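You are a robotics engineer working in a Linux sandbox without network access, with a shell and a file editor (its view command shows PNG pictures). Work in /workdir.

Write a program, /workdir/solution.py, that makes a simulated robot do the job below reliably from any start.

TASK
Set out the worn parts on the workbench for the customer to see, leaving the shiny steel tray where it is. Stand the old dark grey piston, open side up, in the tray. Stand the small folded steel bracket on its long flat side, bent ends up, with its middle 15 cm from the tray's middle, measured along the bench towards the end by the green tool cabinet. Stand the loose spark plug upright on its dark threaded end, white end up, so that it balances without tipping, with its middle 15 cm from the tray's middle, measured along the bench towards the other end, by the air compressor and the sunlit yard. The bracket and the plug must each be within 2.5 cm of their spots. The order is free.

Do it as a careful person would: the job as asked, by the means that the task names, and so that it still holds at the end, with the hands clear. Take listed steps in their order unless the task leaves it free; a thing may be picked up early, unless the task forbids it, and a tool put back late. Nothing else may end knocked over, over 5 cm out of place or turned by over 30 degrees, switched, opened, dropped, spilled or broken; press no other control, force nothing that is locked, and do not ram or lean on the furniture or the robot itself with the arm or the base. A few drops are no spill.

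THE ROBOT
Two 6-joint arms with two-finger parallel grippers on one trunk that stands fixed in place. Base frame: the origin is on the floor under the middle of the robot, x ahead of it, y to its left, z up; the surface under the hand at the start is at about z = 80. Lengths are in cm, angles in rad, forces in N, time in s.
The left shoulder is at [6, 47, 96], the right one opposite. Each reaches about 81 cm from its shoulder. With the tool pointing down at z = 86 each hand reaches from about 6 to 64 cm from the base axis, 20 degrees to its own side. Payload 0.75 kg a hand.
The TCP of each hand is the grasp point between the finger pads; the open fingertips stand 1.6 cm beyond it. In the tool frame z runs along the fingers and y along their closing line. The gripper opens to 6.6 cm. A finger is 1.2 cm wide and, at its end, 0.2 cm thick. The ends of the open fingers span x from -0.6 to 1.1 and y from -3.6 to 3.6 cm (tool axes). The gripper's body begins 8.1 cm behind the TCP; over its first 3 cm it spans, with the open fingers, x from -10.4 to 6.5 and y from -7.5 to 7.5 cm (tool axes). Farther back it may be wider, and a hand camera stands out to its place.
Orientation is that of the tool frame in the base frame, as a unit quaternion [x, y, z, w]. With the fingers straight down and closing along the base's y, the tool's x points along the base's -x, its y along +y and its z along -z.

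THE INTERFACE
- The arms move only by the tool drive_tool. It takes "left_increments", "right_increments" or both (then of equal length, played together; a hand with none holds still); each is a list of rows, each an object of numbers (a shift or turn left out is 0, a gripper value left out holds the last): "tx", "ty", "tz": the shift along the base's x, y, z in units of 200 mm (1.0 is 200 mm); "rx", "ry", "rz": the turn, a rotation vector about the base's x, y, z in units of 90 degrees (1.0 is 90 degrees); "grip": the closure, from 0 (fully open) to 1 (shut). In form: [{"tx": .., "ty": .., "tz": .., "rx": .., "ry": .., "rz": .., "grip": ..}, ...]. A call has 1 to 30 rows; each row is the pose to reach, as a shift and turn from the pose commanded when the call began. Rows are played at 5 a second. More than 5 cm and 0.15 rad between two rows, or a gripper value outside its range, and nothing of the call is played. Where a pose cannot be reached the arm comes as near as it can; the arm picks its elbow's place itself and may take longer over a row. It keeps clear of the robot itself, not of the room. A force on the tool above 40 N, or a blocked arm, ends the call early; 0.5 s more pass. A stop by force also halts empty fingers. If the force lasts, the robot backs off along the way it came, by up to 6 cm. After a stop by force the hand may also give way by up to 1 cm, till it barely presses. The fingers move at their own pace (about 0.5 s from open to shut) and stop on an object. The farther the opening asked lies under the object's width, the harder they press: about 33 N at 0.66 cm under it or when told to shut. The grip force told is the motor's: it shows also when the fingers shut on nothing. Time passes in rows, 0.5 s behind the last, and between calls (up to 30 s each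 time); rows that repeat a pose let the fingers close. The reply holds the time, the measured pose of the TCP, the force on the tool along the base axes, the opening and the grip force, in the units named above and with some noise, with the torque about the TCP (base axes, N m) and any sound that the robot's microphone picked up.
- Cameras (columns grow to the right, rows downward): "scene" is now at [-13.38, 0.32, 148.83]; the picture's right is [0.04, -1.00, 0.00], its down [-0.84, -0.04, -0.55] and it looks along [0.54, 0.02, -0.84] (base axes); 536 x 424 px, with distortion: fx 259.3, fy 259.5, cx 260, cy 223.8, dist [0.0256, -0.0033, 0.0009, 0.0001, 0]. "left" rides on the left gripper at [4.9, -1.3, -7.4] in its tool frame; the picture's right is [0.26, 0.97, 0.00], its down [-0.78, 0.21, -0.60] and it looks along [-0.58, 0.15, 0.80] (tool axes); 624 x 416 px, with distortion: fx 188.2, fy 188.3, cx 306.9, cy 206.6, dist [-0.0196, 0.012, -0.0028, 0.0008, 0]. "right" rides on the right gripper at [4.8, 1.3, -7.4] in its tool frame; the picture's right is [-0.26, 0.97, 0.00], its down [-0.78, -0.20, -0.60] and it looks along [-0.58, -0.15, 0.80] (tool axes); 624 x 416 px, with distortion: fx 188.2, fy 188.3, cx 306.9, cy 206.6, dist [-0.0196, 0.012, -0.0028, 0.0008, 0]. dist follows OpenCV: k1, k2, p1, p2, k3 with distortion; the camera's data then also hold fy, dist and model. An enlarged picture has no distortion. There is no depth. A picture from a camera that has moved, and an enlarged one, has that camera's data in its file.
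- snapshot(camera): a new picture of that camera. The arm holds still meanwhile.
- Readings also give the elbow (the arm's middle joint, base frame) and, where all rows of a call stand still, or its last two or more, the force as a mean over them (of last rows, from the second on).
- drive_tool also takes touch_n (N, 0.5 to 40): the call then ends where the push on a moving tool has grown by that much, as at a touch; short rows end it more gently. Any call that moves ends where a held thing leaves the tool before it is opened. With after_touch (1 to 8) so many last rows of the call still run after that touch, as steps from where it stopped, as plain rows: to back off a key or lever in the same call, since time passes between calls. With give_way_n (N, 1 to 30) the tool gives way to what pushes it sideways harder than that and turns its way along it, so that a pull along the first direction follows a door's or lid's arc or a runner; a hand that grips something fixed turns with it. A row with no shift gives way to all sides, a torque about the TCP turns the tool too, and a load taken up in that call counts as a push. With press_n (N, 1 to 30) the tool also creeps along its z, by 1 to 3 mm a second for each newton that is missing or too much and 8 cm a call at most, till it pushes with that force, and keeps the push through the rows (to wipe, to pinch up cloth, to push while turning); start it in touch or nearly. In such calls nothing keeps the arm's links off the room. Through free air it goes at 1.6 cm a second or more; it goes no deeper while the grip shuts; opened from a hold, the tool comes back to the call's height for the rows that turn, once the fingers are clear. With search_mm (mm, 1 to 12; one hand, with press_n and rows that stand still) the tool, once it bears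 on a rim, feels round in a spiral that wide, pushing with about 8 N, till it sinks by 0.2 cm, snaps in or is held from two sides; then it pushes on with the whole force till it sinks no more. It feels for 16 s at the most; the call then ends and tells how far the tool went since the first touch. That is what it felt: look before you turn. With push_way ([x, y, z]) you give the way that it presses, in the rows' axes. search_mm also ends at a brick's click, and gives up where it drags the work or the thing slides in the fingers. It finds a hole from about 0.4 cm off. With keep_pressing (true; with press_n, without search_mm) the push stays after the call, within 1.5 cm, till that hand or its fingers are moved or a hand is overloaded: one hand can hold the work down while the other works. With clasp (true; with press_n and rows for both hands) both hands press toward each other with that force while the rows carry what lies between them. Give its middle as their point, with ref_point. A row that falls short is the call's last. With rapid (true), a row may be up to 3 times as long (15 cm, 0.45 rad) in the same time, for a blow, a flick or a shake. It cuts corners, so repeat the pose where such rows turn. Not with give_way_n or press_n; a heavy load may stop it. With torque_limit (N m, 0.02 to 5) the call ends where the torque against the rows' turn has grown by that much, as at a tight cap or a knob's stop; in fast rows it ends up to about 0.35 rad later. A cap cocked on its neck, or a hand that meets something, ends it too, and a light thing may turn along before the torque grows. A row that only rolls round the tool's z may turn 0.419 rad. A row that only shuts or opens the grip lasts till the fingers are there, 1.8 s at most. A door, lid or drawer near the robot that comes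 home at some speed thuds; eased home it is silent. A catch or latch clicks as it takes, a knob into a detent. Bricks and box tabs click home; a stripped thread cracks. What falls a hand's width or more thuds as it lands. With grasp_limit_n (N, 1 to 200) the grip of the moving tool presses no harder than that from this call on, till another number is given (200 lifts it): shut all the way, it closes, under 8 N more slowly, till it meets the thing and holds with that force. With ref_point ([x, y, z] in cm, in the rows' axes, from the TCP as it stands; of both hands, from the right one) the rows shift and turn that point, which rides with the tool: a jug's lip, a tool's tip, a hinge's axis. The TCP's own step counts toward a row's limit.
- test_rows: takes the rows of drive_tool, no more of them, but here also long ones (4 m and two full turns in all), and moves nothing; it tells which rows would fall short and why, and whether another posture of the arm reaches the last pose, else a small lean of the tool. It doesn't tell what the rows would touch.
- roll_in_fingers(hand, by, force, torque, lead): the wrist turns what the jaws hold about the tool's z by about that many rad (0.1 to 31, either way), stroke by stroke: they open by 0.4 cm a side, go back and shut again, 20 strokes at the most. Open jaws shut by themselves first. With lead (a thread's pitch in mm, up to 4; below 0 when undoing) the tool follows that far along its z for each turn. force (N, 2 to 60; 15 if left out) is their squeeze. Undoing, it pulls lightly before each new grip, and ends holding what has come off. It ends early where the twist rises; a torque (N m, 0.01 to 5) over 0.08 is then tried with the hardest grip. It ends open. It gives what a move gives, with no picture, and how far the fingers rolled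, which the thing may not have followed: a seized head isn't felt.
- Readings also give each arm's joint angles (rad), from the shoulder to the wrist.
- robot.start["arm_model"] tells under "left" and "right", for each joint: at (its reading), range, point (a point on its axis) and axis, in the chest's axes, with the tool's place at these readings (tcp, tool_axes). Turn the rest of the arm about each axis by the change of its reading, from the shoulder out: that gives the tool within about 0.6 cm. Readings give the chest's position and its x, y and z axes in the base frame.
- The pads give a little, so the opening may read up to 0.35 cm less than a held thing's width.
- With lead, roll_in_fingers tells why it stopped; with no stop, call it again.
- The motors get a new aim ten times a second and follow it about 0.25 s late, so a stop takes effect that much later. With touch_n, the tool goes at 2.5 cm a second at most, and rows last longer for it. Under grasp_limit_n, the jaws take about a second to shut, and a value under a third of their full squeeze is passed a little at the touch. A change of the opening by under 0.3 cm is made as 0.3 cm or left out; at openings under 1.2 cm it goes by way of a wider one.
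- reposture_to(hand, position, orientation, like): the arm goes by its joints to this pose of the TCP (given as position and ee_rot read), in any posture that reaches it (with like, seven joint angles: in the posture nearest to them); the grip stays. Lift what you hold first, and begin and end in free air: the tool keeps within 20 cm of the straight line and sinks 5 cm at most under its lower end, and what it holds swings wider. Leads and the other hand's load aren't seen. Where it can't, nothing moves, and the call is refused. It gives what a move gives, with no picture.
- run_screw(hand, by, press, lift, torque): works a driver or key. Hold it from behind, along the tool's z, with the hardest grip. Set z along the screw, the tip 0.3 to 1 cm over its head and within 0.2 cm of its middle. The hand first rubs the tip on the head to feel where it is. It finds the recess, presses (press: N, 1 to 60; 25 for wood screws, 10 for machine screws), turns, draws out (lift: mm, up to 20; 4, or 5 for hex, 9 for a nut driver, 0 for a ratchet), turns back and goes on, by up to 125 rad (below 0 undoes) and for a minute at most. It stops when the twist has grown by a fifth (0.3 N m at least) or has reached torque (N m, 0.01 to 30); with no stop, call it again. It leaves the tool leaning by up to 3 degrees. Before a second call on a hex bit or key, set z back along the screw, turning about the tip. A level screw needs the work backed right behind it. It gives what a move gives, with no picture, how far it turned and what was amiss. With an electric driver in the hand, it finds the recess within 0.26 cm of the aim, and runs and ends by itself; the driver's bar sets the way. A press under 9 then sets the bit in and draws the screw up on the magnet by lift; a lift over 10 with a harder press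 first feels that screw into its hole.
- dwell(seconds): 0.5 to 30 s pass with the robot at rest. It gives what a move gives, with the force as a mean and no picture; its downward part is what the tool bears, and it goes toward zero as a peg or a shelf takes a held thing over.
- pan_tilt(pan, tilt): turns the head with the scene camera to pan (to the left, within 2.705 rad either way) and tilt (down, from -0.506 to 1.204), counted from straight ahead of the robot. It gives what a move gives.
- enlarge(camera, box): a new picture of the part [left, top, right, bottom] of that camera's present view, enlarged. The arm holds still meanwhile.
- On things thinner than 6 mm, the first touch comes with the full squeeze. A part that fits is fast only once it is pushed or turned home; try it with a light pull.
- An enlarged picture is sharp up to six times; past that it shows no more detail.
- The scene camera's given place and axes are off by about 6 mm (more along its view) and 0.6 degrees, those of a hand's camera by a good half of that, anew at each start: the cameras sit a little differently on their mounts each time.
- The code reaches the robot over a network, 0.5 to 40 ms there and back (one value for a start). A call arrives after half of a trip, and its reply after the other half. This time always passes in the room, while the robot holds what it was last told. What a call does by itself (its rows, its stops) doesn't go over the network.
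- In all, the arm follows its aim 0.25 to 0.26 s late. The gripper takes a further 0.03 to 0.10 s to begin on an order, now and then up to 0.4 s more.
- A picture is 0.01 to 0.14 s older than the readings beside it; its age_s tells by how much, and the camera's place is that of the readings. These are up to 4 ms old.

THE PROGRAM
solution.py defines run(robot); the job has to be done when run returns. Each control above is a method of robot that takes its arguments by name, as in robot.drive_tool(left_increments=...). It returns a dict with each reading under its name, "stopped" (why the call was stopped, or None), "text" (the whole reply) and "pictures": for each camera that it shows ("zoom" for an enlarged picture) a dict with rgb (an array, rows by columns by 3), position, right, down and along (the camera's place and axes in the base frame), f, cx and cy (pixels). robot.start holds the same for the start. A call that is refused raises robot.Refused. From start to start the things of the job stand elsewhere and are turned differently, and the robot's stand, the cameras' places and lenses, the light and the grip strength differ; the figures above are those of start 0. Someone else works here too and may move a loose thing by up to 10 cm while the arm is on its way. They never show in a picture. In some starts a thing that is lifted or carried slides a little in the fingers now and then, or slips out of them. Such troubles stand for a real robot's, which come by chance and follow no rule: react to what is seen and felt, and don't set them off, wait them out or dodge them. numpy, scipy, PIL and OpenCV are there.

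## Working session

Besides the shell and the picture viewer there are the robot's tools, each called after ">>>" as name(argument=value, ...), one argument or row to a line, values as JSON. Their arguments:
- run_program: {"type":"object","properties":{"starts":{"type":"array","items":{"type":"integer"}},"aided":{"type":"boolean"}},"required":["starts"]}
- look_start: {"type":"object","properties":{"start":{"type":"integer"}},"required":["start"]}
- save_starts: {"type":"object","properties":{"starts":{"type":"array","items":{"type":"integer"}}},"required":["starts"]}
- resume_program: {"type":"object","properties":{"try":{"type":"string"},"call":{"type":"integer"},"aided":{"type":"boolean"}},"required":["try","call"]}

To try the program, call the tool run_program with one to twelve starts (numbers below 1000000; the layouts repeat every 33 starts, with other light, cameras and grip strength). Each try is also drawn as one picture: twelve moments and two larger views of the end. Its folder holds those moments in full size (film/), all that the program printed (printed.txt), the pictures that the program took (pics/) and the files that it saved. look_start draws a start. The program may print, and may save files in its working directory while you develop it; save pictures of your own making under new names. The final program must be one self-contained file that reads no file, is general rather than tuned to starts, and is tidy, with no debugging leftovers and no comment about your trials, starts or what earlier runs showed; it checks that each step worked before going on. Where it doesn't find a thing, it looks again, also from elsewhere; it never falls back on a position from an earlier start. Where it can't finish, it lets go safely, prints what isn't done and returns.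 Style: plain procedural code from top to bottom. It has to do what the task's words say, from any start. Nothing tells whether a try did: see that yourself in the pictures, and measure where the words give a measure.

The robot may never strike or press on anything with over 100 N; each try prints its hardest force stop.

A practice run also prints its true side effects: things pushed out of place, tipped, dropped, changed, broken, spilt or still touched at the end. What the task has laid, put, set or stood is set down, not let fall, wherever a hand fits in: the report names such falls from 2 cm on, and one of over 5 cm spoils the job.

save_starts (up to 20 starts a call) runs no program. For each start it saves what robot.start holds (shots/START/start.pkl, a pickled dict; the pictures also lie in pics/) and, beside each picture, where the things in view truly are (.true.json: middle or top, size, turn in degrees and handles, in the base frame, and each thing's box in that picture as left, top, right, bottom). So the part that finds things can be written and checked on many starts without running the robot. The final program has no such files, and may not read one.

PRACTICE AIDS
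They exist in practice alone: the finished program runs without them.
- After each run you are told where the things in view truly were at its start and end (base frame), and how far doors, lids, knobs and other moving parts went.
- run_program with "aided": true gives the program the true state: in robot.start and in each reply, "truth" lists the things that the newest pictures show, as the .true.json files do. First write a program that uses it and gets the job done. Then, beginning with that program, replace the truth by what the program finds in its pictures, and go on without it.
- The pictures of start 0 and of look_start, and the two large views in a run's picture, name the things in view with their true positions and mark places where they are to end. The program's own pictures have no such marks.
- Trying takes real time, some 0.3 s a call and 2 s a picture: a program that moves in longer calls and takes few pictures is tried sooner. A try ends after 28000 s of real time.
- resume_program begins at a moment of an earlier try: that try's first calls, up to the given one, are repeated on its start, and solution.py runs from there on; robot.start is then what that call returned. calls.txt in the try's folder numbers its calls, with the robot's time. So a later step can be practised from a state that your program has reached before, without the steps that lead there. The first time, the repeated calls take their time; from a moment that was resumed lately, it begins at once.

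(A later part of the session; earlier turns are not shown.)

```bash
cd /workdir; cat src/a_head.py src/b_see.py
```

```text
"""Set out a piston, a bracket and a spark plug on the workbench.

The head camera maps the bench and finds the parts by their outlines. The arms' readings are too coarse for
such small parts, so each hand finds its true pose by matching the bench's grain and stains in its own
camera against that map. All lengths are in cm, in the frame of the map; poses are 4 x 4 matrices.
"""
from collections import namedtuple
from functools import lru_cache
from itertools import product

import cv2
import numpy as np
from numpy.linalg import inv, norm
from scipy.ndimage import map_coordinates
from scipy.optimize import least_squares, minimize
from scipy.spatial.transform import Rotation
import pickle, time  #D
np.set_printoptions(precision=2, suppress=True, linewidth=250)  #D
T0, KEPT = time.process_time(), []  #D
DEV = dict()  #D
def note(*a): open("log.txt", "a").write((f"{time.process_time() - T0:5.0f} " + " ".join(str(np.round(x, 2)) if isinstance(x, (float, np.ndarray)) else str(x) for x in a) + "\n").replace("np.float64", "").replace("array", "").replace("upright", "up"))  #D
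def keep(tag, view, name=None, pose=None):  #D
    v = cut_out(view, pose, 7 if name != "tray" else 11); k = 420 / max(v["rgb"].shape[:2]); im = cv2.resize(v["rgb"][..., ::-1].astype(np.uint8), None, fx=k, fy=k, interpolation=cv2.INTER_CUBIC)  #D
    p, _, s = outline(v, name, pose); KEPT.append(tag)  #D
    for q in p[s > 0]: cv2.circle(im, tuple(np.clip((q + 0.5) * k - 0.5, -99, 999).round().astype(int).tolist()), 1, (0, 255, 0), -1)  #D
    cv2.imwrite(f"k{len(KEPT):02d}_{tag}.png", im)  #D
def deg(g): return np.r_[g[:3], np.degrees(g[3:])]  #D

PARTS = ("piston", "bracket", "plug")       # the plug last, as it is the easiest to knock over
BENCH = 80.0
TRAY_FLOOR = BENCH + 0.4
SPACING = 15.0                              # from the tray's middle to the bracket's and the plug's
UP = np.array([0.0, 0.0, 1.0])
CELL = 0.1                                  # size of a pixel of the map
MAP_CORNER = np.array([14.0, -54.0])
MAP_SIZE = (720, 1040)
OPEN = 6.6                                  # the fingers' widest opening
FAIR = 0.07                                 # how far a fair sighting's likeness may lie under that of a sure one
BEARING = 16.0                              # an upward force (N) beyond what the joints' friction accounts for
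SHOULDER = {"left": np.array([6.0, 47.0, 96.0]), "right": np.array([6.0, -47.0, 96.0])}


class Setback(Exception):
    """A step did not work out as planned."""


# ---------------------------------------------------------------- geometry

def turn(axis, degrees):
    return Rotation.from_euler(axis, degrees, degrees=True).as_matrix()


def matrix(rotvec):
    return Rotation.from_rotvec(rotvec).as_matrix()


def frame(position, rot=np.eye(3)):
    pose = np.eye(4)
    pose[:3, :3], pose[:3, 3] = rot, position
    return pose


def placed(pose, points):
    return np.asarray(points, float) @ pose[:3, :3].T + pose[:3, 3]


def nudged(pose, shift, spin=(0, 0, 0)):
    """The pose shifted, and turned about its own origin, along the base's axes."""
    return frame(pose[:3, 3] + shift, matrix(spin) @ pose[:3, :3])


def raised(pose, height):
    return frame(pose[:3, 3] + height * UP, pose[:3, :3])


def backed(pose, height):
    """The pose drawn back along its own z till it is so much higher."""
    return frame(pose[:3, 3] + height * pose[:3, 2] / pose[2, 2], pose[:3, :3])


def gap(start, end):
    """The shift and the rotation vector that lead from one pose to another."""
    return np.r_[end[:3, 3] - start[:3, 3], Rotation.from_matrix(end[:3, :3] @ start[:3, :3].T).as_rotvec()]


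def ring(radius, z, half_x=0.0, half_y=0.0):
    """A level circle, or a rectangle with round corners."""
    angle = (np.arange(24) + 0.5) * np.pi / 12
    c, s = np.cos(angle), np.sin(angle)
    return np.c_[radius * c + half_x * np.sign(c), radius * s + half_y * np.sign(s), np.full(24, z)]


def rod(radius, low, high):
    return np.vstack([ring(radius, low), ring(radius, high)])


def block(xs, ys, zs):
    return np.array([[x, y, z] for x in xs for y in ys for z in zs], float)


# ---------------------------------------------------------------- the things
# Each has its origin in the middle of the side that it is to stand on, z up. "solids" are convex pieces (the main
# one first), "rims" further edges that show from above, "girths" edges and grooves around its side, "tones" points
# that look lighter (+1) or darker (-1) than wood. The fingers take it at "hold", where it is "width" wide, with
# their tips at least "clear" over the floor (the usual height first). "rests" are the ways it can lie, the likeliest
# first: its pose over a point of the bench, the step in which to try yaws (360 where it is round), and the likeness
# from which a sighting of it is sure.

Rest = namedtuple("Rest", "pose step sure")
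THINGS = {
    "tray": dict(
        solids=[np.vstack([ring(1.95, 2.5, 3.55, 6.0), ring(1.6, 0.0, 3.55, 6.0)])],
        rims=[ring(1.85, 2.5, 3.55, 6.0)], tones=[],
        rests={"upright": Rest(np.eye(4), 6, 0.7)}),
    "piston": dict(
        solids=[rod(2.6, 0, 3.6)], rims=[ring(2.6, 3.6), ring(2.3, 3.6)],
        girths=[ring(2.6, z) for z in (0, 0.48, 1.28)], tones=[(x, y, 1.8, -1) for x, y, _ in ring(2.0, 0)[::3]],
        hold=(0, 0, 2.1), width=5.2, clear=(0.5, 2.0),
        rests={"upright": Rest(np.eye(4), 360, 0.65), "lying": Rest(frame([-1.8, 0, 2.6], turn("y", 90)), 12, 0.65),
               "inverted": Rest(frame([0, 0, 3.6], turn("y", 180)), 360, 0.65)}),
    "bracket": dict(
        solids=[block((-3.35, 3.35), (-0.8, 0.8), (0, 0.3)), block((3.17, 3.35), (-0.8, 0.8), (0, 1.8))],
        rims=[block((3.15, 3.35), (-0.8, 0.8), [1.8])],
        tones=[(x, y, 0.3, 1) for x in (-2.6, 0, 2.2) for y in (-0.3, 0.3)],
        hold=(3.15, 0, 0.7), width=1.6, clear=(0.25, 0.9),
        rests={"upright": Rest(np.eye(4), 6, 0.63)}),
    "plug": dict(
        solids=[rod(0.85, 1.92, 3.0), rod(0.5, 0, 1.92), rod(0.53, 3.0, 5.8), rod(0.2, 5.8, 6.6)],
        rims=[ring(0.5, 5.8)], tones=[(0, 0, 0.2, -1), (0, 0, 0.6, -1), (0, 0, 4.4, 1), (0, 0, 5.3, 1)],
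        hold=(0, 0, 4.6), width=1.1, clear=(0.1,),
        rests={"lying": Rest(frame([-3.3, 0, 0.8], turn("y", 90)), 6, 0.65), "upright": Rest(np.eye(4), 360, 0.47)}),
}


def resting(name, rest, place, floor=BENCH):
    """A thing at rest over place = (x, y, yaw)."""
    pose = frame([place[0], place[1], floor], turn("z", place[2])) @ THINGS[name]["rests"][rest].pose
    return dict(name=name, rest=rest, place=np.array(place, float), floor=floor, pose=pose)


def rest_of(thing):
    return THINGS[thing["name"]]["rests"][thing["rest"]]


def is_round(thing):
    return rest_of(thing).step == 360


def body(name, pose):
    return placed(pose, np.vstack(THINGS[name]["solids"]))


# ---------------------------------------------------------------- pictures

def as_view(picture):
    axes = Rotation.from_matrix(np.c_[picture["right"], picture["down"], picture["along"]]).as_matrix()
    return dict(rgb=picture["rgb"].astype(np.float32), pose=frame(picture["position"], axes),
                f=np.array([picture["f"], picture.get("fy", picture["f"])]),
                centre=np.array([picture["cx"], picture["cy"]]), dist=picture.get("dist", np.zeros(5)))


def project(view, points):
    local = (np.asarray(points, float) - view["pose"][:3, 3]) @ view["pose"][:3, :3]
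    x, y = (np.clip(local[..., i] / np.maximum(local[..., 2], 1e-3), -4, 4) for i in (0, 1))
    k1, k2, p1, p2, k3 = view["dist"]
    r = np.minimum(x * x + y * y, 4.5)
    bent = [x * k + 2 * p1 * x * y + p2 * (r + 2 * x * x), y * k + p1 * (r + 2 * y * y) + 2 * p2 * x * y]
    return view["centre"] + view["f"] * np.stack(bent, -1)


def sample(image, pixels, order=1):
    return map_coordinates(image, pixels.T[::-1], order=order).T


def blur(image, sigma):
    return cv2.GaussianBlur(image, (0, 0), sigma)


def shrink(mask, width):
    return cv2.erode(mask.astype(np.uint8), np.ones((width, width))) > 0


def map_points():
    cells = np.moveaxis(np.indices(MAP_SIZE), 0, -1)
    return np.dstack([MAP_CORNER + CELL * cells, np.full(MAP_SIZE, BENCH)])


def look_up(layer, points):
    """What a layer of the map holds under these points."""
    cells = np.clip((points[..., :2] - MAP_CORNER) / CELL, 0, np.subtract(MAP_SIZE, 1)).astype(int)
    return layer[cells[..., 0], cells[..., 1]]


def flatten(view, points):
    """The picture laid out over these points of the bench, and where it shows them in enough detail."""
    pixel, rays = project(view, points).astype(np.float32), points - view["pose"][:3, 3]
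    distance = norm(rays, axis=2)
    seen = np.all((pixel > 1) & (pixel < np.array(view["rgb"].shape[1::-1]) - 2), axis=-1)
    seen &= (distance ** 2 < -0.45 * view["f"][0] * rays[..., 2]) & (rays @ view["pose"][:3, 2] > 0.3 * distance)
    return cv2.remap(view["rgb"], pixel, None, cv2.INTER_LINEAR), seen


def wood_mask(rgb, seen):
    """Where a flattened picture shows bare wood, and the wood's level of blue."""
    colour = np.log(blur(rgb, 1.0) + 6)
    warmth, light = colour[..., 0] - colour[..., 2], colour.mean(2)
    glow = rgb[..., 0] - rgb[..., 2]
    sample = seen & (glow >= np.percentile(glow[seen], 70))
    light -= np.median(light[sample])
    wood = seen & (warmth > 0.45 * np.median(warmth[sample])) & (light > -0.9) & (light < 0.35)
    return wood, np.median(colour[..., 2][wood | sample])


def texture(rgb, mask):
    """The wood's fine pattern, free of shading, with the long grain toned down."""
    weight = mask.astype(np.float32)

    def mean(image, sigma):
        return blur(image * weight, sigma) / (blur(weight, sigma) + 1e-3)

    light = np.log(rgb.mean(2) + 6)
    fine = mean(light, 1.2) - mean(light, 7)
    fine -= 0.6 * cv2.GaussianBlur(fine * weight, (0, 1), 15) / (cv2.GaussianBlur(weight, (0, 1), 15) + 1e-3)
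    return np.clip(fine / np.sqrt(mean(fine * fine, 10) + 2e-5), -2.5, 2.5) * weight


def join_map(tiles):
    """One chart of the bench from views taken at one place, as if the camera had looked straight down."""
    points, total, weights = map_points(), 0, 0
    for tile in tiles:
        rgb, seen = flatten(tile, points)
        weight = cv2.distanceTransform(np.pad(seen, 1).astype(np.uint8), cv2.DIST_L2, 3)[1:-1, 1:-1, None]
        total, weights = total + rgb * weight, weights + weight
    rgb, seen = total / np.maximum(weights, 1e-6), weights[..., 0] > 0
    wood, level = wood_mask(rgb, seen)
    rgb[~seen] = np.median(rgb[wood], axis=0)
    _, labels, stats, _ = cv2.connectedComponentsWithStats(wood.astype(np.uint8))
    planks = np.isin(labels, 1 + np.flatnonzero(stats[1:, 4] > 0.1 * stats[1:, 4].max())).astype(np.uint8)
    top = cv2.fillConvexPoly(np.zeros(MAP_SIZE, np.uint8), cv2.convexHull(cv2.findNonZero(planks)), 1) > 0
    eye = tiles[0]["pose"][:3, 3]
    return dict(rgb=rgb, pose=frame(eye, [[0, 1, 0], [1, 0, 0], [0, 0, -1]]), f=np.full(2, (eye[2] - BENCH) / CELL),
                centre=(eye[:2] - MAP_CORNER)[::-1] / CELL, dist=np.zeros(5),
                wood=wood, top=top, level=level, texture=texture(rgb, shrink(wood, 5)))


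# ---------------------------------------------------------------- finding things by their outlines

def edge_field(view, sigma):
    """Per pixel the edge's direction (as a doubled angle), long where the edge is clear, and how much paler
    than wood it is."""
    colour = blur(np.log(view["rgb"] + 12), 0.8)
    colour = np.dstack([colour, 3 * blur(colour[..., 0] - colour[..., 2], 0.8)])
    gx, gy = (cv2.Sobel(colour, cv2.CV_32F, i, 1 - i, scale=1 / 8) for i in (1, 0))
    power = (gx * gx + gy * gy).sum(2) + 0.08 ** 2
    tone = np.tanh(2.5 * (np.log(view["rgb"][..., 2] + 6) - view["level"]))
    layers = (gx * gx - gy * gy).sum(2) / power, 2 * (gx * gy).sum(2) / power, tone
    return [blur(layer * view.get("mask", 1), sigma) for layer in layers]


def outline(view, name, pose, count=48):
    """Pixels along a thing's outline and further edges, their doubled normals, and their shares of the length."""
    thing = THINGS[name]
    solids, girths = thing["solids"], thing.get("girths", [])
    eye_height = placed(inv(pose), view["pose"][:3, 3])[2]
    shapes = solids + girths + [rim for rim in thing["rims"] if rim[0, 2] < eye_height]
    hulls = [cv2.convexHull(project(view, placed(pose, s)).astype(np.float32))[:, 0].astype(float) for s in shapes]
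    sides = [np.roll(hull, -1, 0) - hull + 1e-9 for hull in hulls]
    lengths = [norm(side, axis=1) for side in sides]
    normals = [side[:, ::-1] * [1, -1] / length[:, None] for side, length in zip(sides, lengths)]
    pixels, doubled, shares = [], [], []
    for i, (hull, side, length, normal) in enumerate(zip(hulls, sides, lengths, normals)):
        ends = np.cumsum(length)
        way = (np.arange(count) + 0.5) * ends[-1] / count
        k = np.searchsorted(ends, way)
        pixel = hull[k] + side[k] * (1 - (ends[k] - way) / length[k])[:, None]
        share = np.full(count, ends[-1])
        if i < len(solids):
            for j in set(range(len(solids))) - {i}:
                outside = (pixel @ normals[j].T - (hulls[j] * normals[j]).sum(1)).max(1)
                share *= np.clip(outside + 0.7, 0, 1)
        elif i < len(solids + girths):
            foot, head = project(view, placed(pose, [[0, 0, 0], UP]))
            share *= np.clip(normal[k] @ (foot - head) * np.sign(eye_height - shapes[i][0, 2]), 0, 1)
        pixels.append(pixel)
        doubled.append(np.c_[normal[k, 0] ** 2 - normal[k, 1] ** 2, 2 * normal[k, 0] * normal[k, 1]])
        shares.append(share)
    shares = np.concatenate(shares)
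    return np.vstack(pixels), np.vstack(doubled), shares / (shares.sum() + 1e-9)


def likeness(view, field, name, pose, shifts=np.zeros((1, 2)), order=1):
    """How well the picture shows the thing in this pose (up to 1), for each shift in pixels."""
    def read(image, pixels):
        return sample(image, pixels + shifts[:, None], order)

    pixels, doubled, shares = outline(view, name, pose)
    pixels, doubled, shares = (a[shares > 0] for a in (pixels, doubled, shares))
    score = (read(field[0], pixels) * doubled[:, 0] + read(field[1], pixels) * doubled[:, 1]) @ shares
    tones = np.array(THINGS[name]["tones"])
    if len(tones):
        paleness = read(field[2], project(view, placed(pose, tones[:, :3])))
        score = 0.75 * score + 0.25 * paleness @ tones[:, 3] / len(tones)
    return score


def fit(views, name, poses_of, starts, steps, sigmas):
    """The numbers for poses_of under which the views show the thing best, and the likeness in each view."""
    for sigma in sigmas:
        fields = [edge_field(view, sigma) for view in views]

        def scores(x):
            return [likeness(view, field, name, pose)[0] for view, field, pose in zip(views, fields, poses_of(x))]

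        def climb(x):
            simplex = np.vstack([x, x + np.diag(steps) * sigma / 2.5])
            return minimize(lambda x: -sum(scores(x)), x, method="Nelder-Mead",
                            options=dict(initial_simplex=simplex, xatol=0.02, fatol=1e-3, maxfev=80 * len(x)))

        starts = [min(map(climb, np.array(starts, float)), key=lambda result: result.fun).x]
    return starts[0], scores(starts[0])


def cut_out(view, pose, size):
    """The part of a view around a pose."""
    corners = project(view, pose[:3, 3] + block(*[(-size, size)] * 2, (0, size / 2)))
    limit = np.array(view["rgb"].shape[1::-1])
    low = np.clip(corners.min(0), 0, limit - 8).astype(int)
    high = np.clip(corners.max(0), low + 8, limit).astype(int)
    return dict(view, rgb=view["rgb"][low[1]:high[1], low[0]:high[0]], centre=view["centre"] - low)


def refine(view, thing, sigmas=(2.5, 1.0)):
    """A resting thing brought into line with the view, with its likeness as "score"."""
    def at(place):
        yaw = thing["place"][2] if is_round(thing) else place[2]
        return resting(thing["name"], thing["rest"], (*place[:2], yaw), thing["floor"])

    place, (score,) = fit([cut_out(view, thing["pose"], 11)], thing["name"], lambda place: [at(place)["pose"]],
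                          [thing["place"]], [0.3, 0.3, 4], sigmas)
    return dict(at(place), score=score)


def credit(thing, doubts):
    """A sighting's score, less if its rest is an unlikely one or if a closer look has disproved the like."""
    doubted = sum(doubt["name"] == thing["name"] and doubt["rest"] == thing["rest"]
                  and norm(doubt["place"][:2] - thing["place"][:2]) < 2 for doubt in doubts)
    return thing["score"] - 0.06 * doubted - 0.04 * (thing["rest"] != next(iter(THINGS[thing["name"]]["rests"])))


def in_tray(things, spot, margin):
    """Whether a spot lies at least so far inside the tray's walls."""
    return "tray" in things and all(abs(placed(inv(things["tray"]["pose"]), [*spot, 0])[:2]) + margin < (5, 7.5))


def search(chart, name, bench, changed=None):
    """The best sighting of a thing within reach on a chart made by join_map, or None. If told where the chart has
    changed, it looks only there, and then even a faint sighting will do."""
    def trial(rest, spot, yaw):
        return resting(name, rest, (*spot, yaw), TRAY_FLOOR if in_tray(bench["things"], spot, 0) else BENCH)

    def merit(thing):
        spot = thing["place"][:2]
        on_wall = in_tray(bench["things"], spot, -1) != in_tray(bench["things"], spot, 0.4)
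        possible = changed is None or sample(changed, project(chart, body(name, thing["pose"])), 0).mean() > 0.5
        return credit(thing, bench["doubts"]) - 0.1 * on_wall - (not possible or not look_up(top, spot))

    field, top, found = edge_field(chart, 2.0), shrink(chart["top"], 9), []
    near_odd = ~shrink(~shrink(top & (~chart["wood"] if changed is None else changed), 3), 65)
    points = [point for point in map_points()[30::60, 30::60][near_odd[30::60, 30::60]]
              if min(norm(point - shoulder) for shoulder in SHOULDER.values()) < 79]
    shifts = np.mgrid[-30:31:3, -30:31:3].reshape(2, -1).T
    for rest, way in THINGS[name]["rests"].items():
        yaws, guesses = np.arange(0, 180 if name == "tray" else 360, way.step), []
        for point in points:
            scores = np.array([likeness(chart, field, name, trial(rest, point[:2], yaw)["pose"], shifts, 0)
                               for yaw in yaws])
            best = scores.max(1).argmax()
            for i in {best, (best + len(yaws) // 2) % len(yaws)}:
                spot = point[:2] + CELL * shifts[scores[i].argmax(), ::-1]
                guesses.append(dict(trial(rest, spot, yaws[i]), score=scores[i].max()))
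        found += [refine(chart, guess) for guess in sorted(guesses, key=merit)[-6:]]
    note("search", name, [(f["rest"][0], f["place"].round(1).tolist(), round(f["score"], 2)) for f in sorted(found, key=merit)[::-1]])  #D
    fair = [thing for thing in found if merit(thing) > rest_of(thing).sure - FAIR]
    faint = [thing for thing in found if merit(thing) > 0.42 and changed is not None]
    return max(fair or faint, key=merit, default=None)


def right_way_up(chart, piston):
    """A standing piston with the rest that its upper end shows: the crown is plain, the open side is not."""
    upper_end = np.vstack([ring(radius, 3.6) for radius in (0.6, 1.2, 1.8)]) + [*piston["place"][:2], piston["floor"]]
    plain = np.log(sample(chart["rgb"].mean(2), project(chart, upper_end)) + 6).std() < 0.12
    return refine(chart, resting("piston", "inverted" if plain else "upright", piston["place"], piston["floor"]))
```

```bash
cd /workdir; cat src/c_reg.py src/d_plan.py src/e_move.py
```

```text
# ---------------------------------------------------------------- a hand camera's true pose, from the wood

def patch_matches(view, bench, reach, half=20):
    """Pairs of bench points: where the view puts a patch of wood and where the map has it. Also how many
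    patches were tried, and the wood's brightness."""
    eye = view["pose"][:3, 3]
    window = tuple(slice(max(c - 380, 0), max(c + 380, 1)) for c in ((eye[:2] - MAP_CORNER) / CELL).astype(int))
    points, mapped = map_points()[window], np.pad(bench["texture"][window], reach)
    rgb, seen = flatten(view, points)
    if seen.sum() < 2000:
        return [], 0, 0
    wood, level = wood_mask(rgb, seen)
    wood = shrink(wood, 7)
    pattern = texture(rgb, wood)
    filled = cv2.blur((wood & bench["wood"][window]).astype(np.float32), (2 * half + 1,) * 2)
    middles = half + 14 * np.argwhere(filled[half:-half:14, half:-half:14] > 0.6)
    pairs = []
    for i, j in middles:
        patch = pattern[i - half:i + half + 1, j - half:j + half + 1]
        around = mapped[i - half:i + half + 1 + 2 * reach, j - half:j + half + 1 + 2 * reach]
        score = cv2.matchTemplate(around, patch, cv2.TM_CCORR) / (np.sum(patch * patch) + 1e-6)
        a, b = np.unravel_index(score.argmax(), score.shape)
        if 0 < a < 2 * reach and 0 < b < 2 * reach and score[a, b] > 0.3:
            peaks = score[a - 1:a + 2, b], score[a, b - 1:b + 2]
            fine = [0.5 * (s[0] - s[2]) / (s[0] - 2 * s[1] + s[2] - 1e-9) for s in peaks]
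            pairs.append([points[i, j], points[i, j] + CELL * np.r_[np.add([a, b], fine) - reach, 0]])
    return np.array(pairs), len(middles), level


def register(view, bench):
    """The view with its camera's pose corrected so that its wood lies on the map's, or None."""
    chance, stiffness = np.random.default_rng(0), 0.1 / np.array([1, 1, 1, 0.06, 0.06, 0.06])
    for reach in (45, 25, 10, 5):
        pairs, tried, level = patch_matches(view, bench, reach)
        if len(pairs) < 8:
            return None

        def miss(x):
            eye, rays = view["pose"][:3, 3] + x[:3], (pairs[:, 0] - view["pose"][:3, 3]) @ matrix(x[3:]).T
            return (eye + rays * (BENCH - eye[2]) / np.minimum(rays[:, 2:], -1e-3) - pairs[:, 1])[:, :2]

        def agreeing(x):
            return np.sum(norm(miss(x), axis=1) < 0.12 + reach / 150)

        off = miss(np.zeros(6))
        slope = np.stack([(miss(step) - off) / 1e-4 for step in np.eye(6) * 1e-4], 2)
        trials = [-np.linalg.pinv(np.vstack([*slope[few], np.diag(stiffness)]))[:, :6] @ off[few].ravel()
                  for few in chance.integers(len(off), size=(8 * reach, 3))]
        x = least_squares(lambda x: np.r_[miss(x).ravel(), stiffness * x], max(trials, key=agreeing),
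                          loss="cauchy", f_scale=0.15, x_scale=1 / stiffness).x
        agreed = agreeing(x)
        view = dict(view, pose=nudged(view["pose"], x[:3], x[3:]), level=level)
    view["agreed"] = (int(agreed), tried)  #D
    return view if agreed >= max(25, 0.45 * tried) else None


# ---------------------------------------------------------------- what the arms can do, and what is in their way

def tool(yaw, lean):
    """A hand's orientation: fingers down, then leaned so that they point towards yaw."""
    return turn("z", yaw) @ turn("y", 180 - lean)


def arm_to(hand, wrist):
    """The forearm's orientation and the shoulder's angle with the wrist at this point."""
    x, y, z = wrist - SHOULDER[hand]
    reach = np.sqrt(x * x + y * y + z * z)
    line, heading = np.arccos(z / reach), np.arctan2(y, x)
    pitch = line + np.arccos(min((reach ** 2 - 36) / (60 * reach), 1))
    shoulder = line - np.arccos(min((reach ** 2 + 36) / (61.2 * reach), 1)) - 0.197
    c, s, cp, sp = np.cos(heading), np.sin(heading), np.cos(pitch), np.sin(pitch)
    return np.array([[c * cp, -s, c * sp], [s * cp, c, s * sp], [-sp, 0, cp]]), shoulder


def posture(hand, pose):
    """The wrist's place and its three joints' angles for a pose of the hand."""
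    wrist = pose[:3, 3] - 20 * pose[:3, 2]
    m = arm_to(hand, wrist)[0].T @ pose[:3, :3]
    return wrist, np.arctan2([m[1, 2], norm(m[:2, 2]), m[2, 1]], [m[0, 2], m[2, 2], -m[2, 0]])


def strain(hand, pose):
    """Per limit of the arm, how near this pose takes it: 0 is at ease, 1 as near as it should ever go."""
    wrist, (roll, bend, twist) = posture(hand, pose)
    reach = norm(wrist - SHOULDER[hand])
    return np.maximum(0, [(reach - 50) / 8.7, (26 - reach) / 10, (arm_to(hand, wrist)[1] - 0.9) / 0.25,
                          (0.9 - bend) / 0.5, (bend - 1.6) / 0.4, (abs(roll) - 1.4) / 1.3, (abs(twist) - 1.6) / 1.2])


@lru_cache
def hand_points(opening):
    """Points on the hand, in the tool frame, each with the room that it should be given."""
    sections = [(1.6, -0.3, 1.0, 0.25), (0.8, -0.5, 1.05, 0.5), (0, -0.7, 1.1, 0.8), (-1.5, -1.0, 1.2, 1.3),
                (-3, -1.5, 1.4, 1.8), (-4.5, -2.0, 1.6, 2.3), (-6.5, -2.5, 1.8, 2.8)]
    parts = [block((back, front), np.outer((-1, 1), (opening / 2, opening / 2 + thick)).ravel(), [z])
             for z, back, front, thick in sections]
    parts += [block((-2.5, 0, 2.5), np.linspace(-7.5, 7.5, 9), (-8.1, -11)),
              block((4.5, 6.5), (-2.5, 0, 2.5), (-8.1, -10, -12)),
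              block((-5, -7.5, -10.2), (-2.1, 0, 2.1), [-9.6]), block([-11.1], (-2.1, 0, 2.1), [-11.7]),
              rod(4, -15, -22)[::2]]
    points = np.vstack(parts)
    return points, np.minimum(0.15 * (1.6 - points[:, 2]), 1.2)


def relief(things, without):
    """The height of the things but one, cell by cell of the map, with some room around them."""
    def paint(outline_points, height):
        hull = cv2.convexHull(((outline_points[:, :2] - MAP_CORNER) / CELL)[:, ::-1].astype(np.int32))
        return cv2.fillConvexPoly(np.full(MAP_SIZE, BENCH, np.float32), hull, float(height))

    heights = np.full(MAP_SIZE, BENCH, np.float32)
    for name, thing in things.items():
        for solid in THINGS[name]["solids"] if name != without else []:
            corners = placed(thing["pose"], solid)
            layer = paint(corners, corners[:, 2].max())
            if name == "tray":
                layer[paint(placed(thing["pose"], ring(1.1, 0, 3.5, 6.0)), TRAY_FLOOR) > BENCH] = TRAY_FLOOR
            heights = np.maximum(heights, layer)
    return cv2.dilate(heights, cv2.getStructuringElement(cv2.MORPH_ELLIPSE, (13, 13)))


def headroom(heights, points):
    return points[:, 2] - look_up(heights, points)


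def effort(hand, poses, opening, heights):
    """How awkward it is for a hand to pass through these poses; infinite where it cannot."""
    strains = np.max([strain(hand, pose) for pose in poses], axis=0)
    if strains.max() > 1:
        return np.inf
    points, room = hand_points(opening)
    spare = np.min([headroom(heights, placed(pose, points)) for pose in poses], axis=0) - room
    return np.inf if spare.min() < 0 else np.sum(strains ** 2) + np.exp(-spare[room > 1].min()) + 1 + poses[0][2, 2]


def new_way(thing, hand, pose, opening, cost, tried):
    """A way to come at a thing; "grip" is the hand's pose in the thing's frame. It costs more if the like was tried."""
    repeats = sum((way["name"], way["hand"]) == (thing["name"], hand) and norm(gap(way["pose"], pose)[3:]) < 0.3
                  for way in tried)
    return dict(name=thing["name"], thing=thing, hand=hand, pose=pose, grip=inv(thing["pose"]) @ pose,
                opening=opening, cost=cost + 0.3 * repeats)


def ways_to_take(thing, heights, tried=(), awkward=False):
    """The ways in which a hand can take a resting thing; the awkward ones add shallow grips."""
    name, kind, ways = thing["name"], THINGS[thing["name"]], []
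    hold, opening = placed(thing["pose"], kind["hold"]), min(kind["width"] + 2.0, OPEN)
    yaws = range(0, 360, 15) if is_round(thing) else thing["place"][2] + np.array([0, 180])
    leans = range(-50, 51, 10 if is_round(thing) else 5)
    for yaw, lean, clear in product(yaws, leans, kind["clear"] if awkward else kind["clear"][:1]):
        if DEV.get("shallow"): clear = kind["clear"][-1]  #D
        rot = tool(yaw, lean)
        pose = frame(hold - 0.35 * rot[:, 0] + 0.7 * (clear - kind["clear"][0]) * UP, rot)
        tips = placed(pose, block((-0.3, 1.0), [0], [1.6]))[:, 2].min()
        pose = backed(pose, max(thing["floor"] + clear - tips, 0))
        if is_round(thing):                     # its yaw is free: take the one with which this grip can lay it down
            thing = resting(name, thing["rest"], (*thing["place"][:2], yaw + 180 * (lean > 0)), thing["floor"])
        for hand in SHOULDER:
            cost = effort(hand, [pose, raised(pose, 6), backed(pose, 2), backed(pose, 5)], opening, heights)
            if cost < np.inf:
                ways.append(new_way(thing, hand, pose, opening, cost + clear, tried))
    return ways


def way_to_drag(thing, heights, top, tried):
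    """How shut fingertips, pressed on a thing, can drag it to where it has more room, or None."""
    points = body(thing["name"], thing["pose"])
    room = CELL * cv2.distanceTransform((top & (heights <= thing["floor"])).astype(np.uint8), cv2.DIST_L2, 3)
    over = np.r_[placed(thing["pose"], THINGS[thing["name"]]["solids"][0])[:, :2].mean(0), points[:, 2].max() + 1]
    aside = (-20, 0, 20) if thing["rest"] == "lying" else (-60, -30, 0, 30, 60, 90)     # else it would roll
    moves, ways = [], []
    for heading, length in product(aside, (-6, -3, 3, 6)):
        shift = length * turn("z", thing["place"][2] + heading)[:, 0]
        rooms = [look_up(room, points + part * shift) for part in np.linspace(0, 1, 5)]
        if all(np.mean(later == 0) <= np.mean(rooms[0] == 0) for later in rooms):
            moves.append((np.minimum(rooms[-1], 5).mean() - 0.1 * abs(over[0] + shift[0] - 38), shift))
    for (gain, shift), hand, yaw, lean in product(moves, SHOULDER, range(0, 360, 30), range(-40, 41, 20)):
        pose = frame(over - tool(yaw, lean) @ [0.35 + 0.5 * np.sign(lean), 0, 1.6], tool(yaw, lean))
        cost = effort(hand, [pose, backed(pose, 5), nudged(pose, shift), nudged(pose, shift + 5 * UP)], 0, heights)
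        if cost < np.inf:
            ways.append(dict(new_way(thing, hand, pose, 0, cost - gain, tried), shift=shift))
    return min(ways, key=lambda way: way["cost"], default=None)


def best_plan(ways, goals, heights):
    """The easiest of these ways to hold a thing with one of these goals for it, or None."""
    goals = [goal for goal in goals if headroom(heights, body(goal["name"], goal["pose"])).min() > -0.2]
    plans = []
    for way in ways:
        hand, angles = way["hand"], posture(way["hand"], way["pose"])[1]
        for goal in goals:
            pose = goal["pose"] @ way["grip"]
            cost = effort(hand, [pose, raised(pose, 6)], OPEN, heights)
            if cost < np.inf:
                cost += 0.15 * norm(posture(hand, pose)[1] - angles) + goal["cost"](pose)
                plans.append(dict(way, goal=goal, cost=way["cost"] + cost))
    return min(plans, key=lambda plan: plan["cost"], default=None)


def route(hand, start, end, points, heights, clearance):
    """Poses from over start to over end that keep these points of the tool frame so far over everything."""
    (wrist, angles), (end_wrist, end_angles) = posture(hand, start), posture(hand, end)
    way = end[:3, 3] - start[:3, 3]
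    count = 2 + int(max(norm(end_wrist - wrist) / 2, norm(way) / 2, np.abs(end_angles - angles).max() / 0.1))
    apart = np.maximum(np.abs(np.subtract.outer(range(count), range(count))) - 1, 0)
    heights = cv2.dilate(heights, cv2.getStructuringElement(cv2.MORPH_ELLIPSE, (27, 27)))
    routes = []
    for bulge in (0, 4, -4, 8, -8):
        poses = []
        for t in np.linspace(0, 1, count):
            point = wrist + t * (end_wrist - wrist) + bulge * np.sin(np.pi * t) * np.cross(UP, way) / (norm(way) + 1)
            rot = arm_to(hand, point)[0] @ Rotation.from_euler("ZYZ", angles + t * (end_angles - angles)).as_matrix()
            poses.append(frame(point + 20 * rot[:, 2], rot))
        lifts = np.array([max(clearance - headroom(heights, placed(pose, points)).min(), 0) for pose in poses])
        poses = [raised(pose, lift) for pose, lift in zip(poses, (lifts - apart).max(1))]
        lowest = np.mean([placed(pose, points)[:, 2].min() for pose in poses])
        past_front = min(start[0, 3], end[0, 3]) - min(pose[0, 3] for pose in poses)
        worst = max(1, *(strain(hand, pose).max() for pose in poses))
        routes.append((lowest + 0.05 * abs(bulge) + 0.3 * past_front + 20 * worst, poses))
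    return min(routes, key=lambda entry: entry[0])[1]


# ---------------------------------------------------------------- moving a hand

def read_pose(reply, hand):
    return frame(reply[hand + "_position"], Rotation.from_quat(reply[hand + "_ee_rot"]).as_matrix())


def new_arm(robot, hand):
    """What is known of an arm. "shift" and "twist" lead from its reading to its true pose, "eye" on to its
    camera; "load" names what it holds in "grip"."""
    if DEV.get("resume"): robot.start = dict(robot.dwell(seconds=0.5), pictures=robot.snapshot(camera=hand)["pictures"])  #D
    read = read_pose(robot.start, hand)
    eye = inv(read) @ as_view(robot.start["pictures"][hand])["pose"]
    return dict(robot=robot, hand=hand, read=read, shift=np.zeros(3), twist=np.eye(3), given_eye=eye, eye=eye,
                calibrated=False, level=None, opening=robot.start[hand + "_grip_width"], push=0,
                load=None, grip=None, dropped=set())


def where(arm):
    return frame(arm["read"][:3, 3] + arm["shift"], arm["read"][:3, :3] @ arm["twist"])


def drive(arm, gaps, grip=None, **options):
    """Move the hand through these gaps from where it is now."""
    hand, steps = arm["hand"], [np.zeros(6)]
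    for end in np.array(gaps, float):
        count = 1 + int(max(norm((end - steps[-1])[:3]) / 2.5, norm((end - steps[-1])[3:]) / 0.12))
        steps += list(np.linspace(steps[-1], end, count + 1)[1:])
    keys, units = ("tx", "ty", "tz", "rx", "ry", "rz"), np.repeat([20, np.pi / 2], 3)
    rows = [dict(zip(keys, (step / units).tolist()), **({} if grip is None else {"grip": grip})) for step in steps[1:]]
    reply = arm["robot"].drive_tool(**{hand + "_increments": rows[:30]}, **options)
    arm["read"], arm["opening"] = read_pose(reply, hand), reply[hand + "_grip_width"]
    arm["push"] = reply[hand + "_contact_force"][2]
    note("   drive", hand[0], len(rows), deg(steps[-1]), "->", where(arm)[:3, 3], "w", arm["opening"], "F", reply[hand + "_contact_force"], "REACH" if "out of reach" in reply["text"] else "", reply["stopped"] or "", [l for l in reply["text"].split("\n") if "sound" in l or "hear" in l])  #D
    if reply.get("truth"): note("   truth", [(t["name"][-6:], t.get("middle")) for t in reply["truth"] if t["name"] in ("old piston", "parts tray", "old spark plug")])  #D
    if arm["load"] and arm["opening"] < THINGS[arm["load"]]["width"] - 0.75:
        name, arm["load"] = arm["load"], None
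        arm["dropped"].add(name)
        raise Setback(f"the {name} slipped out of the fingers")
    if reply["stopped"]:
        raise Setback(f"the {hand} arm was stopped: {reply['stopped'][:60]}")


def set_fingers(arm, opening):
    drive(arm, np.zeros((5, 6)), grip=1 - opening / OPEN)


def settle(arm, target, tolerance, slack=0.5):
    """Work the hand up to a pose: its soft joints stop short, so what is left is asked for again."""
    for _ in range(16):
        off = gap(where(arm), target)
        if norm(off[3:]) < 0.1 * tolerance:
            if norm(off[:3]) < tolerance:
                break
            off[3:] = 0
        if arm["push"] > BEARING and off[2] < 0:
            break
        drive(arm, [off / max(1, -off[2] / 1.5)])
    note("  settle", _, deg(gap(where(arm), target)))  #D
    if norm(gap(where(arm), target)[:3]) > tolerance + slack:
        raise Setback(f"the {arm['hand']} hand did not get where it should")


def ease(arm):
    """Take the arm's push off whatever it bears on, without lifting it."""
    for _ in range(10):
        if arm["push"] > 5:
            drive(arm, [[0, 0, 0.4, 0, 0, 0]])


def lower(arm, height, beyond):
    """Let the load down in small steps till it rests, which is expected with the hand at this height. The hand
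    goes no farther than so much beyond."""
    pressed = 0
    while (before := where(arm)[2, 3]) > height - beyond and arm["push"] < BEARING:
        step = np.clip(before - height, 0.2, 0.5)
        drive(arm, [[0, 0, -step, 0, 0, 0]])
        sunk = before - where(arm)[2, 3]
        pressed = 0 if sunk > 0.5 * step else pressed + step - sunk
        if pressed > (0.25 if before < height + 0.3 else 3):
            break
    ease(arm)
    note("  lowered", where(arm)[2, 3] - height)  #D


def locate(arm, bench):
    """Take a picture with the hand and return that view. Where it shows enough wood, learn the hand's true pose."""
    view = as_view(arm["robot"].snapshot(camera=arm["hand"])["pictures"][arm["hand"]])
    arm["read"] = view["pose"] @ inv(arm["given_eye"])
    for guess in (where(arm), arm["read"], nudged(where(arm), 0, (0.05, 0, 0)), nudged(where(arm), 0, (0, 0.05, 0))):
        found = register(dict(view, pose=guess @ arm["eye"]), bench)
        if found:
            true = found["pose"] @ inv(arm["eye"])
            note("  locate", found["agreed"], "change", deg(gap(where(arm), true)))  #D
            arm["shift"], arm["twist"] = true[:3, 3] - arm["read"][:3, 3], arm["read"][:3, :3].T @ true[:3, :3]
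            arm["level"] = found["level"]
            return dict(found, located=True)
    note("  locate FAILED")  #D
    return dict(view, pose=where(arm) @ arm["eye"], level=arm["level"] or bench["level"], located=False)


def travel(arm, bench, end, clearance):
    """Take the hand to a pose over end, keeping it and its load so far over everything on the way."""
    points, stride = hand_points(arm["opening"])[0], 6
    if arm["load"]:
        points, stride = np.vstack([points, body(arm["load"], inv(arm["grip"]))]), 3
    poses = route(arm["hand"], where(arm), end, points, relief(bench["things"], arm["load"]), clearance)
    note(" travel", arm["hand"], len(poses), poses[0][:3, 3], poses[-1][:3, 3], "min x", min(p[0, 3] for p in poses))  #D
    settle(arm, poses[0], 0.8, slack=clearance / 2)
    drop_at = np.random.default_rng(int(1000 * arm["read"][0, 3])).choice(range(1, len(poses), stride))  #D
    for i in range(1, len(poses), stride):
        if arm["load"] in DEV.get("drop", []) and i == drop_at: DEV["drop"].remove(arm["load"]); note("DROP"); n = arm["load"]; arm["load"] = None; drive(arm, [gap(where(arm), pose) for pose in poses[i:i + stride]], grip=1 - (THINGS[n]["width"] + 0.4) / OPEN); arm["load"] = n; set_fingers(arm, 0)  #D
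        drive(arm, [gap(where(arm), pose) for pose in poses[i:i + stride]])
        if arm["load"] and i % (2 * stride) > stride:
            locate(arm, bench)
        note("   off", deg(gap(where(arm), poses[i:i + stride][-1])))  #D
    settle(arm, poses[-1], 0.8, slack=clearance / 2)


def park(arm, bench):
    """Take the hand out of the head camera's view of the bench."""
    side = np.sign(SHOULDER[arm["hand"]][1])
    pose = frame([22, side * 42, 108], tool(-20 * side, 0))
    if norm(gap(where(arm), pose)[:3]) > 3:
        travel(arm, bench, pose, 6)


def bare_spots(bench, radius, near):
    """Points of the bench with bare wood all around, the nearest first."""
    bare = cv2.morphologyEx(bench["wood"].astype(np.uint8), cv2.MORPH_CLOSE, np.ones((9, 9)))
    room = CELL * cv2.distanceTransform(bare, cv2.DIST_L2, 3)
    return sorted(map_points()[::30, ::30][room[::30, ::30] > radius], key=lambda spot: norm(spot[:2] - near))


def calibrate(arm, bench):
    """Find where the hand's camera truly sits, from the corners of the open fingertips against bare wood."""
    hand, tips = arm["hand"], block([0.89], (-OPEN / 2, OPEN / 2), [1.5])
    set_fingers(arm, OPEN)
    for spot in bare_spots(bench, 7, [36, 0.6 * SHOULDER[hand][1]])[:12:4]:
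        travel(arm, bench, frame(spot + [-2, 0, 8], tool(0, 0)), 5)
        view = as_view(arm["robot"].enlarge(camera=hand, box=[190, 100, 430, 260])["pictures"]["zoom"])
        light = np.log(blur(view["rgb"], 1.0).mean(2) + 6)
        dark = (light < np.mean(np.percentile(light, (5, 60)))).astype(np.uint8)
        dark = cv2.dilate(cv2.morphologyEx(dark, cv2.MORPH_OPEN, np.ones((9, 9))), np.ones((11, 11))) & dark
        pixels, corners = np.argwhere(dark)[:, ::-1], []
        for expected in project(dict(view, pose=arm["given_eye"]), tips):
            near = np.vstack([pixels[norm(pixels - expected, axis=1) < 60], expected + [0, 99]])
            corners.append(near[(near @ [0.7 * np.sign(view["centre"][0] - expected[0]), -1]).argmax()])
        solved = least_squares(
            lambda x: (project(dict(view, pose=nudged(arm["given_eye"], x)), tips) - corners).ravel(), np.zeros(3))
        note(" calibrate", hand, solved.x, solved.fun)  #D
        if np.abs(solved.fun).max() < 4 and np.abs(solved.x).max() < 1.2:
            arm["eye"], arm["calibrated"] = nudged(arm["given_eye"], solved.x), True
            return
    raise Setback(f"the {hand} hand's camera did not make out its fingertips")
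```

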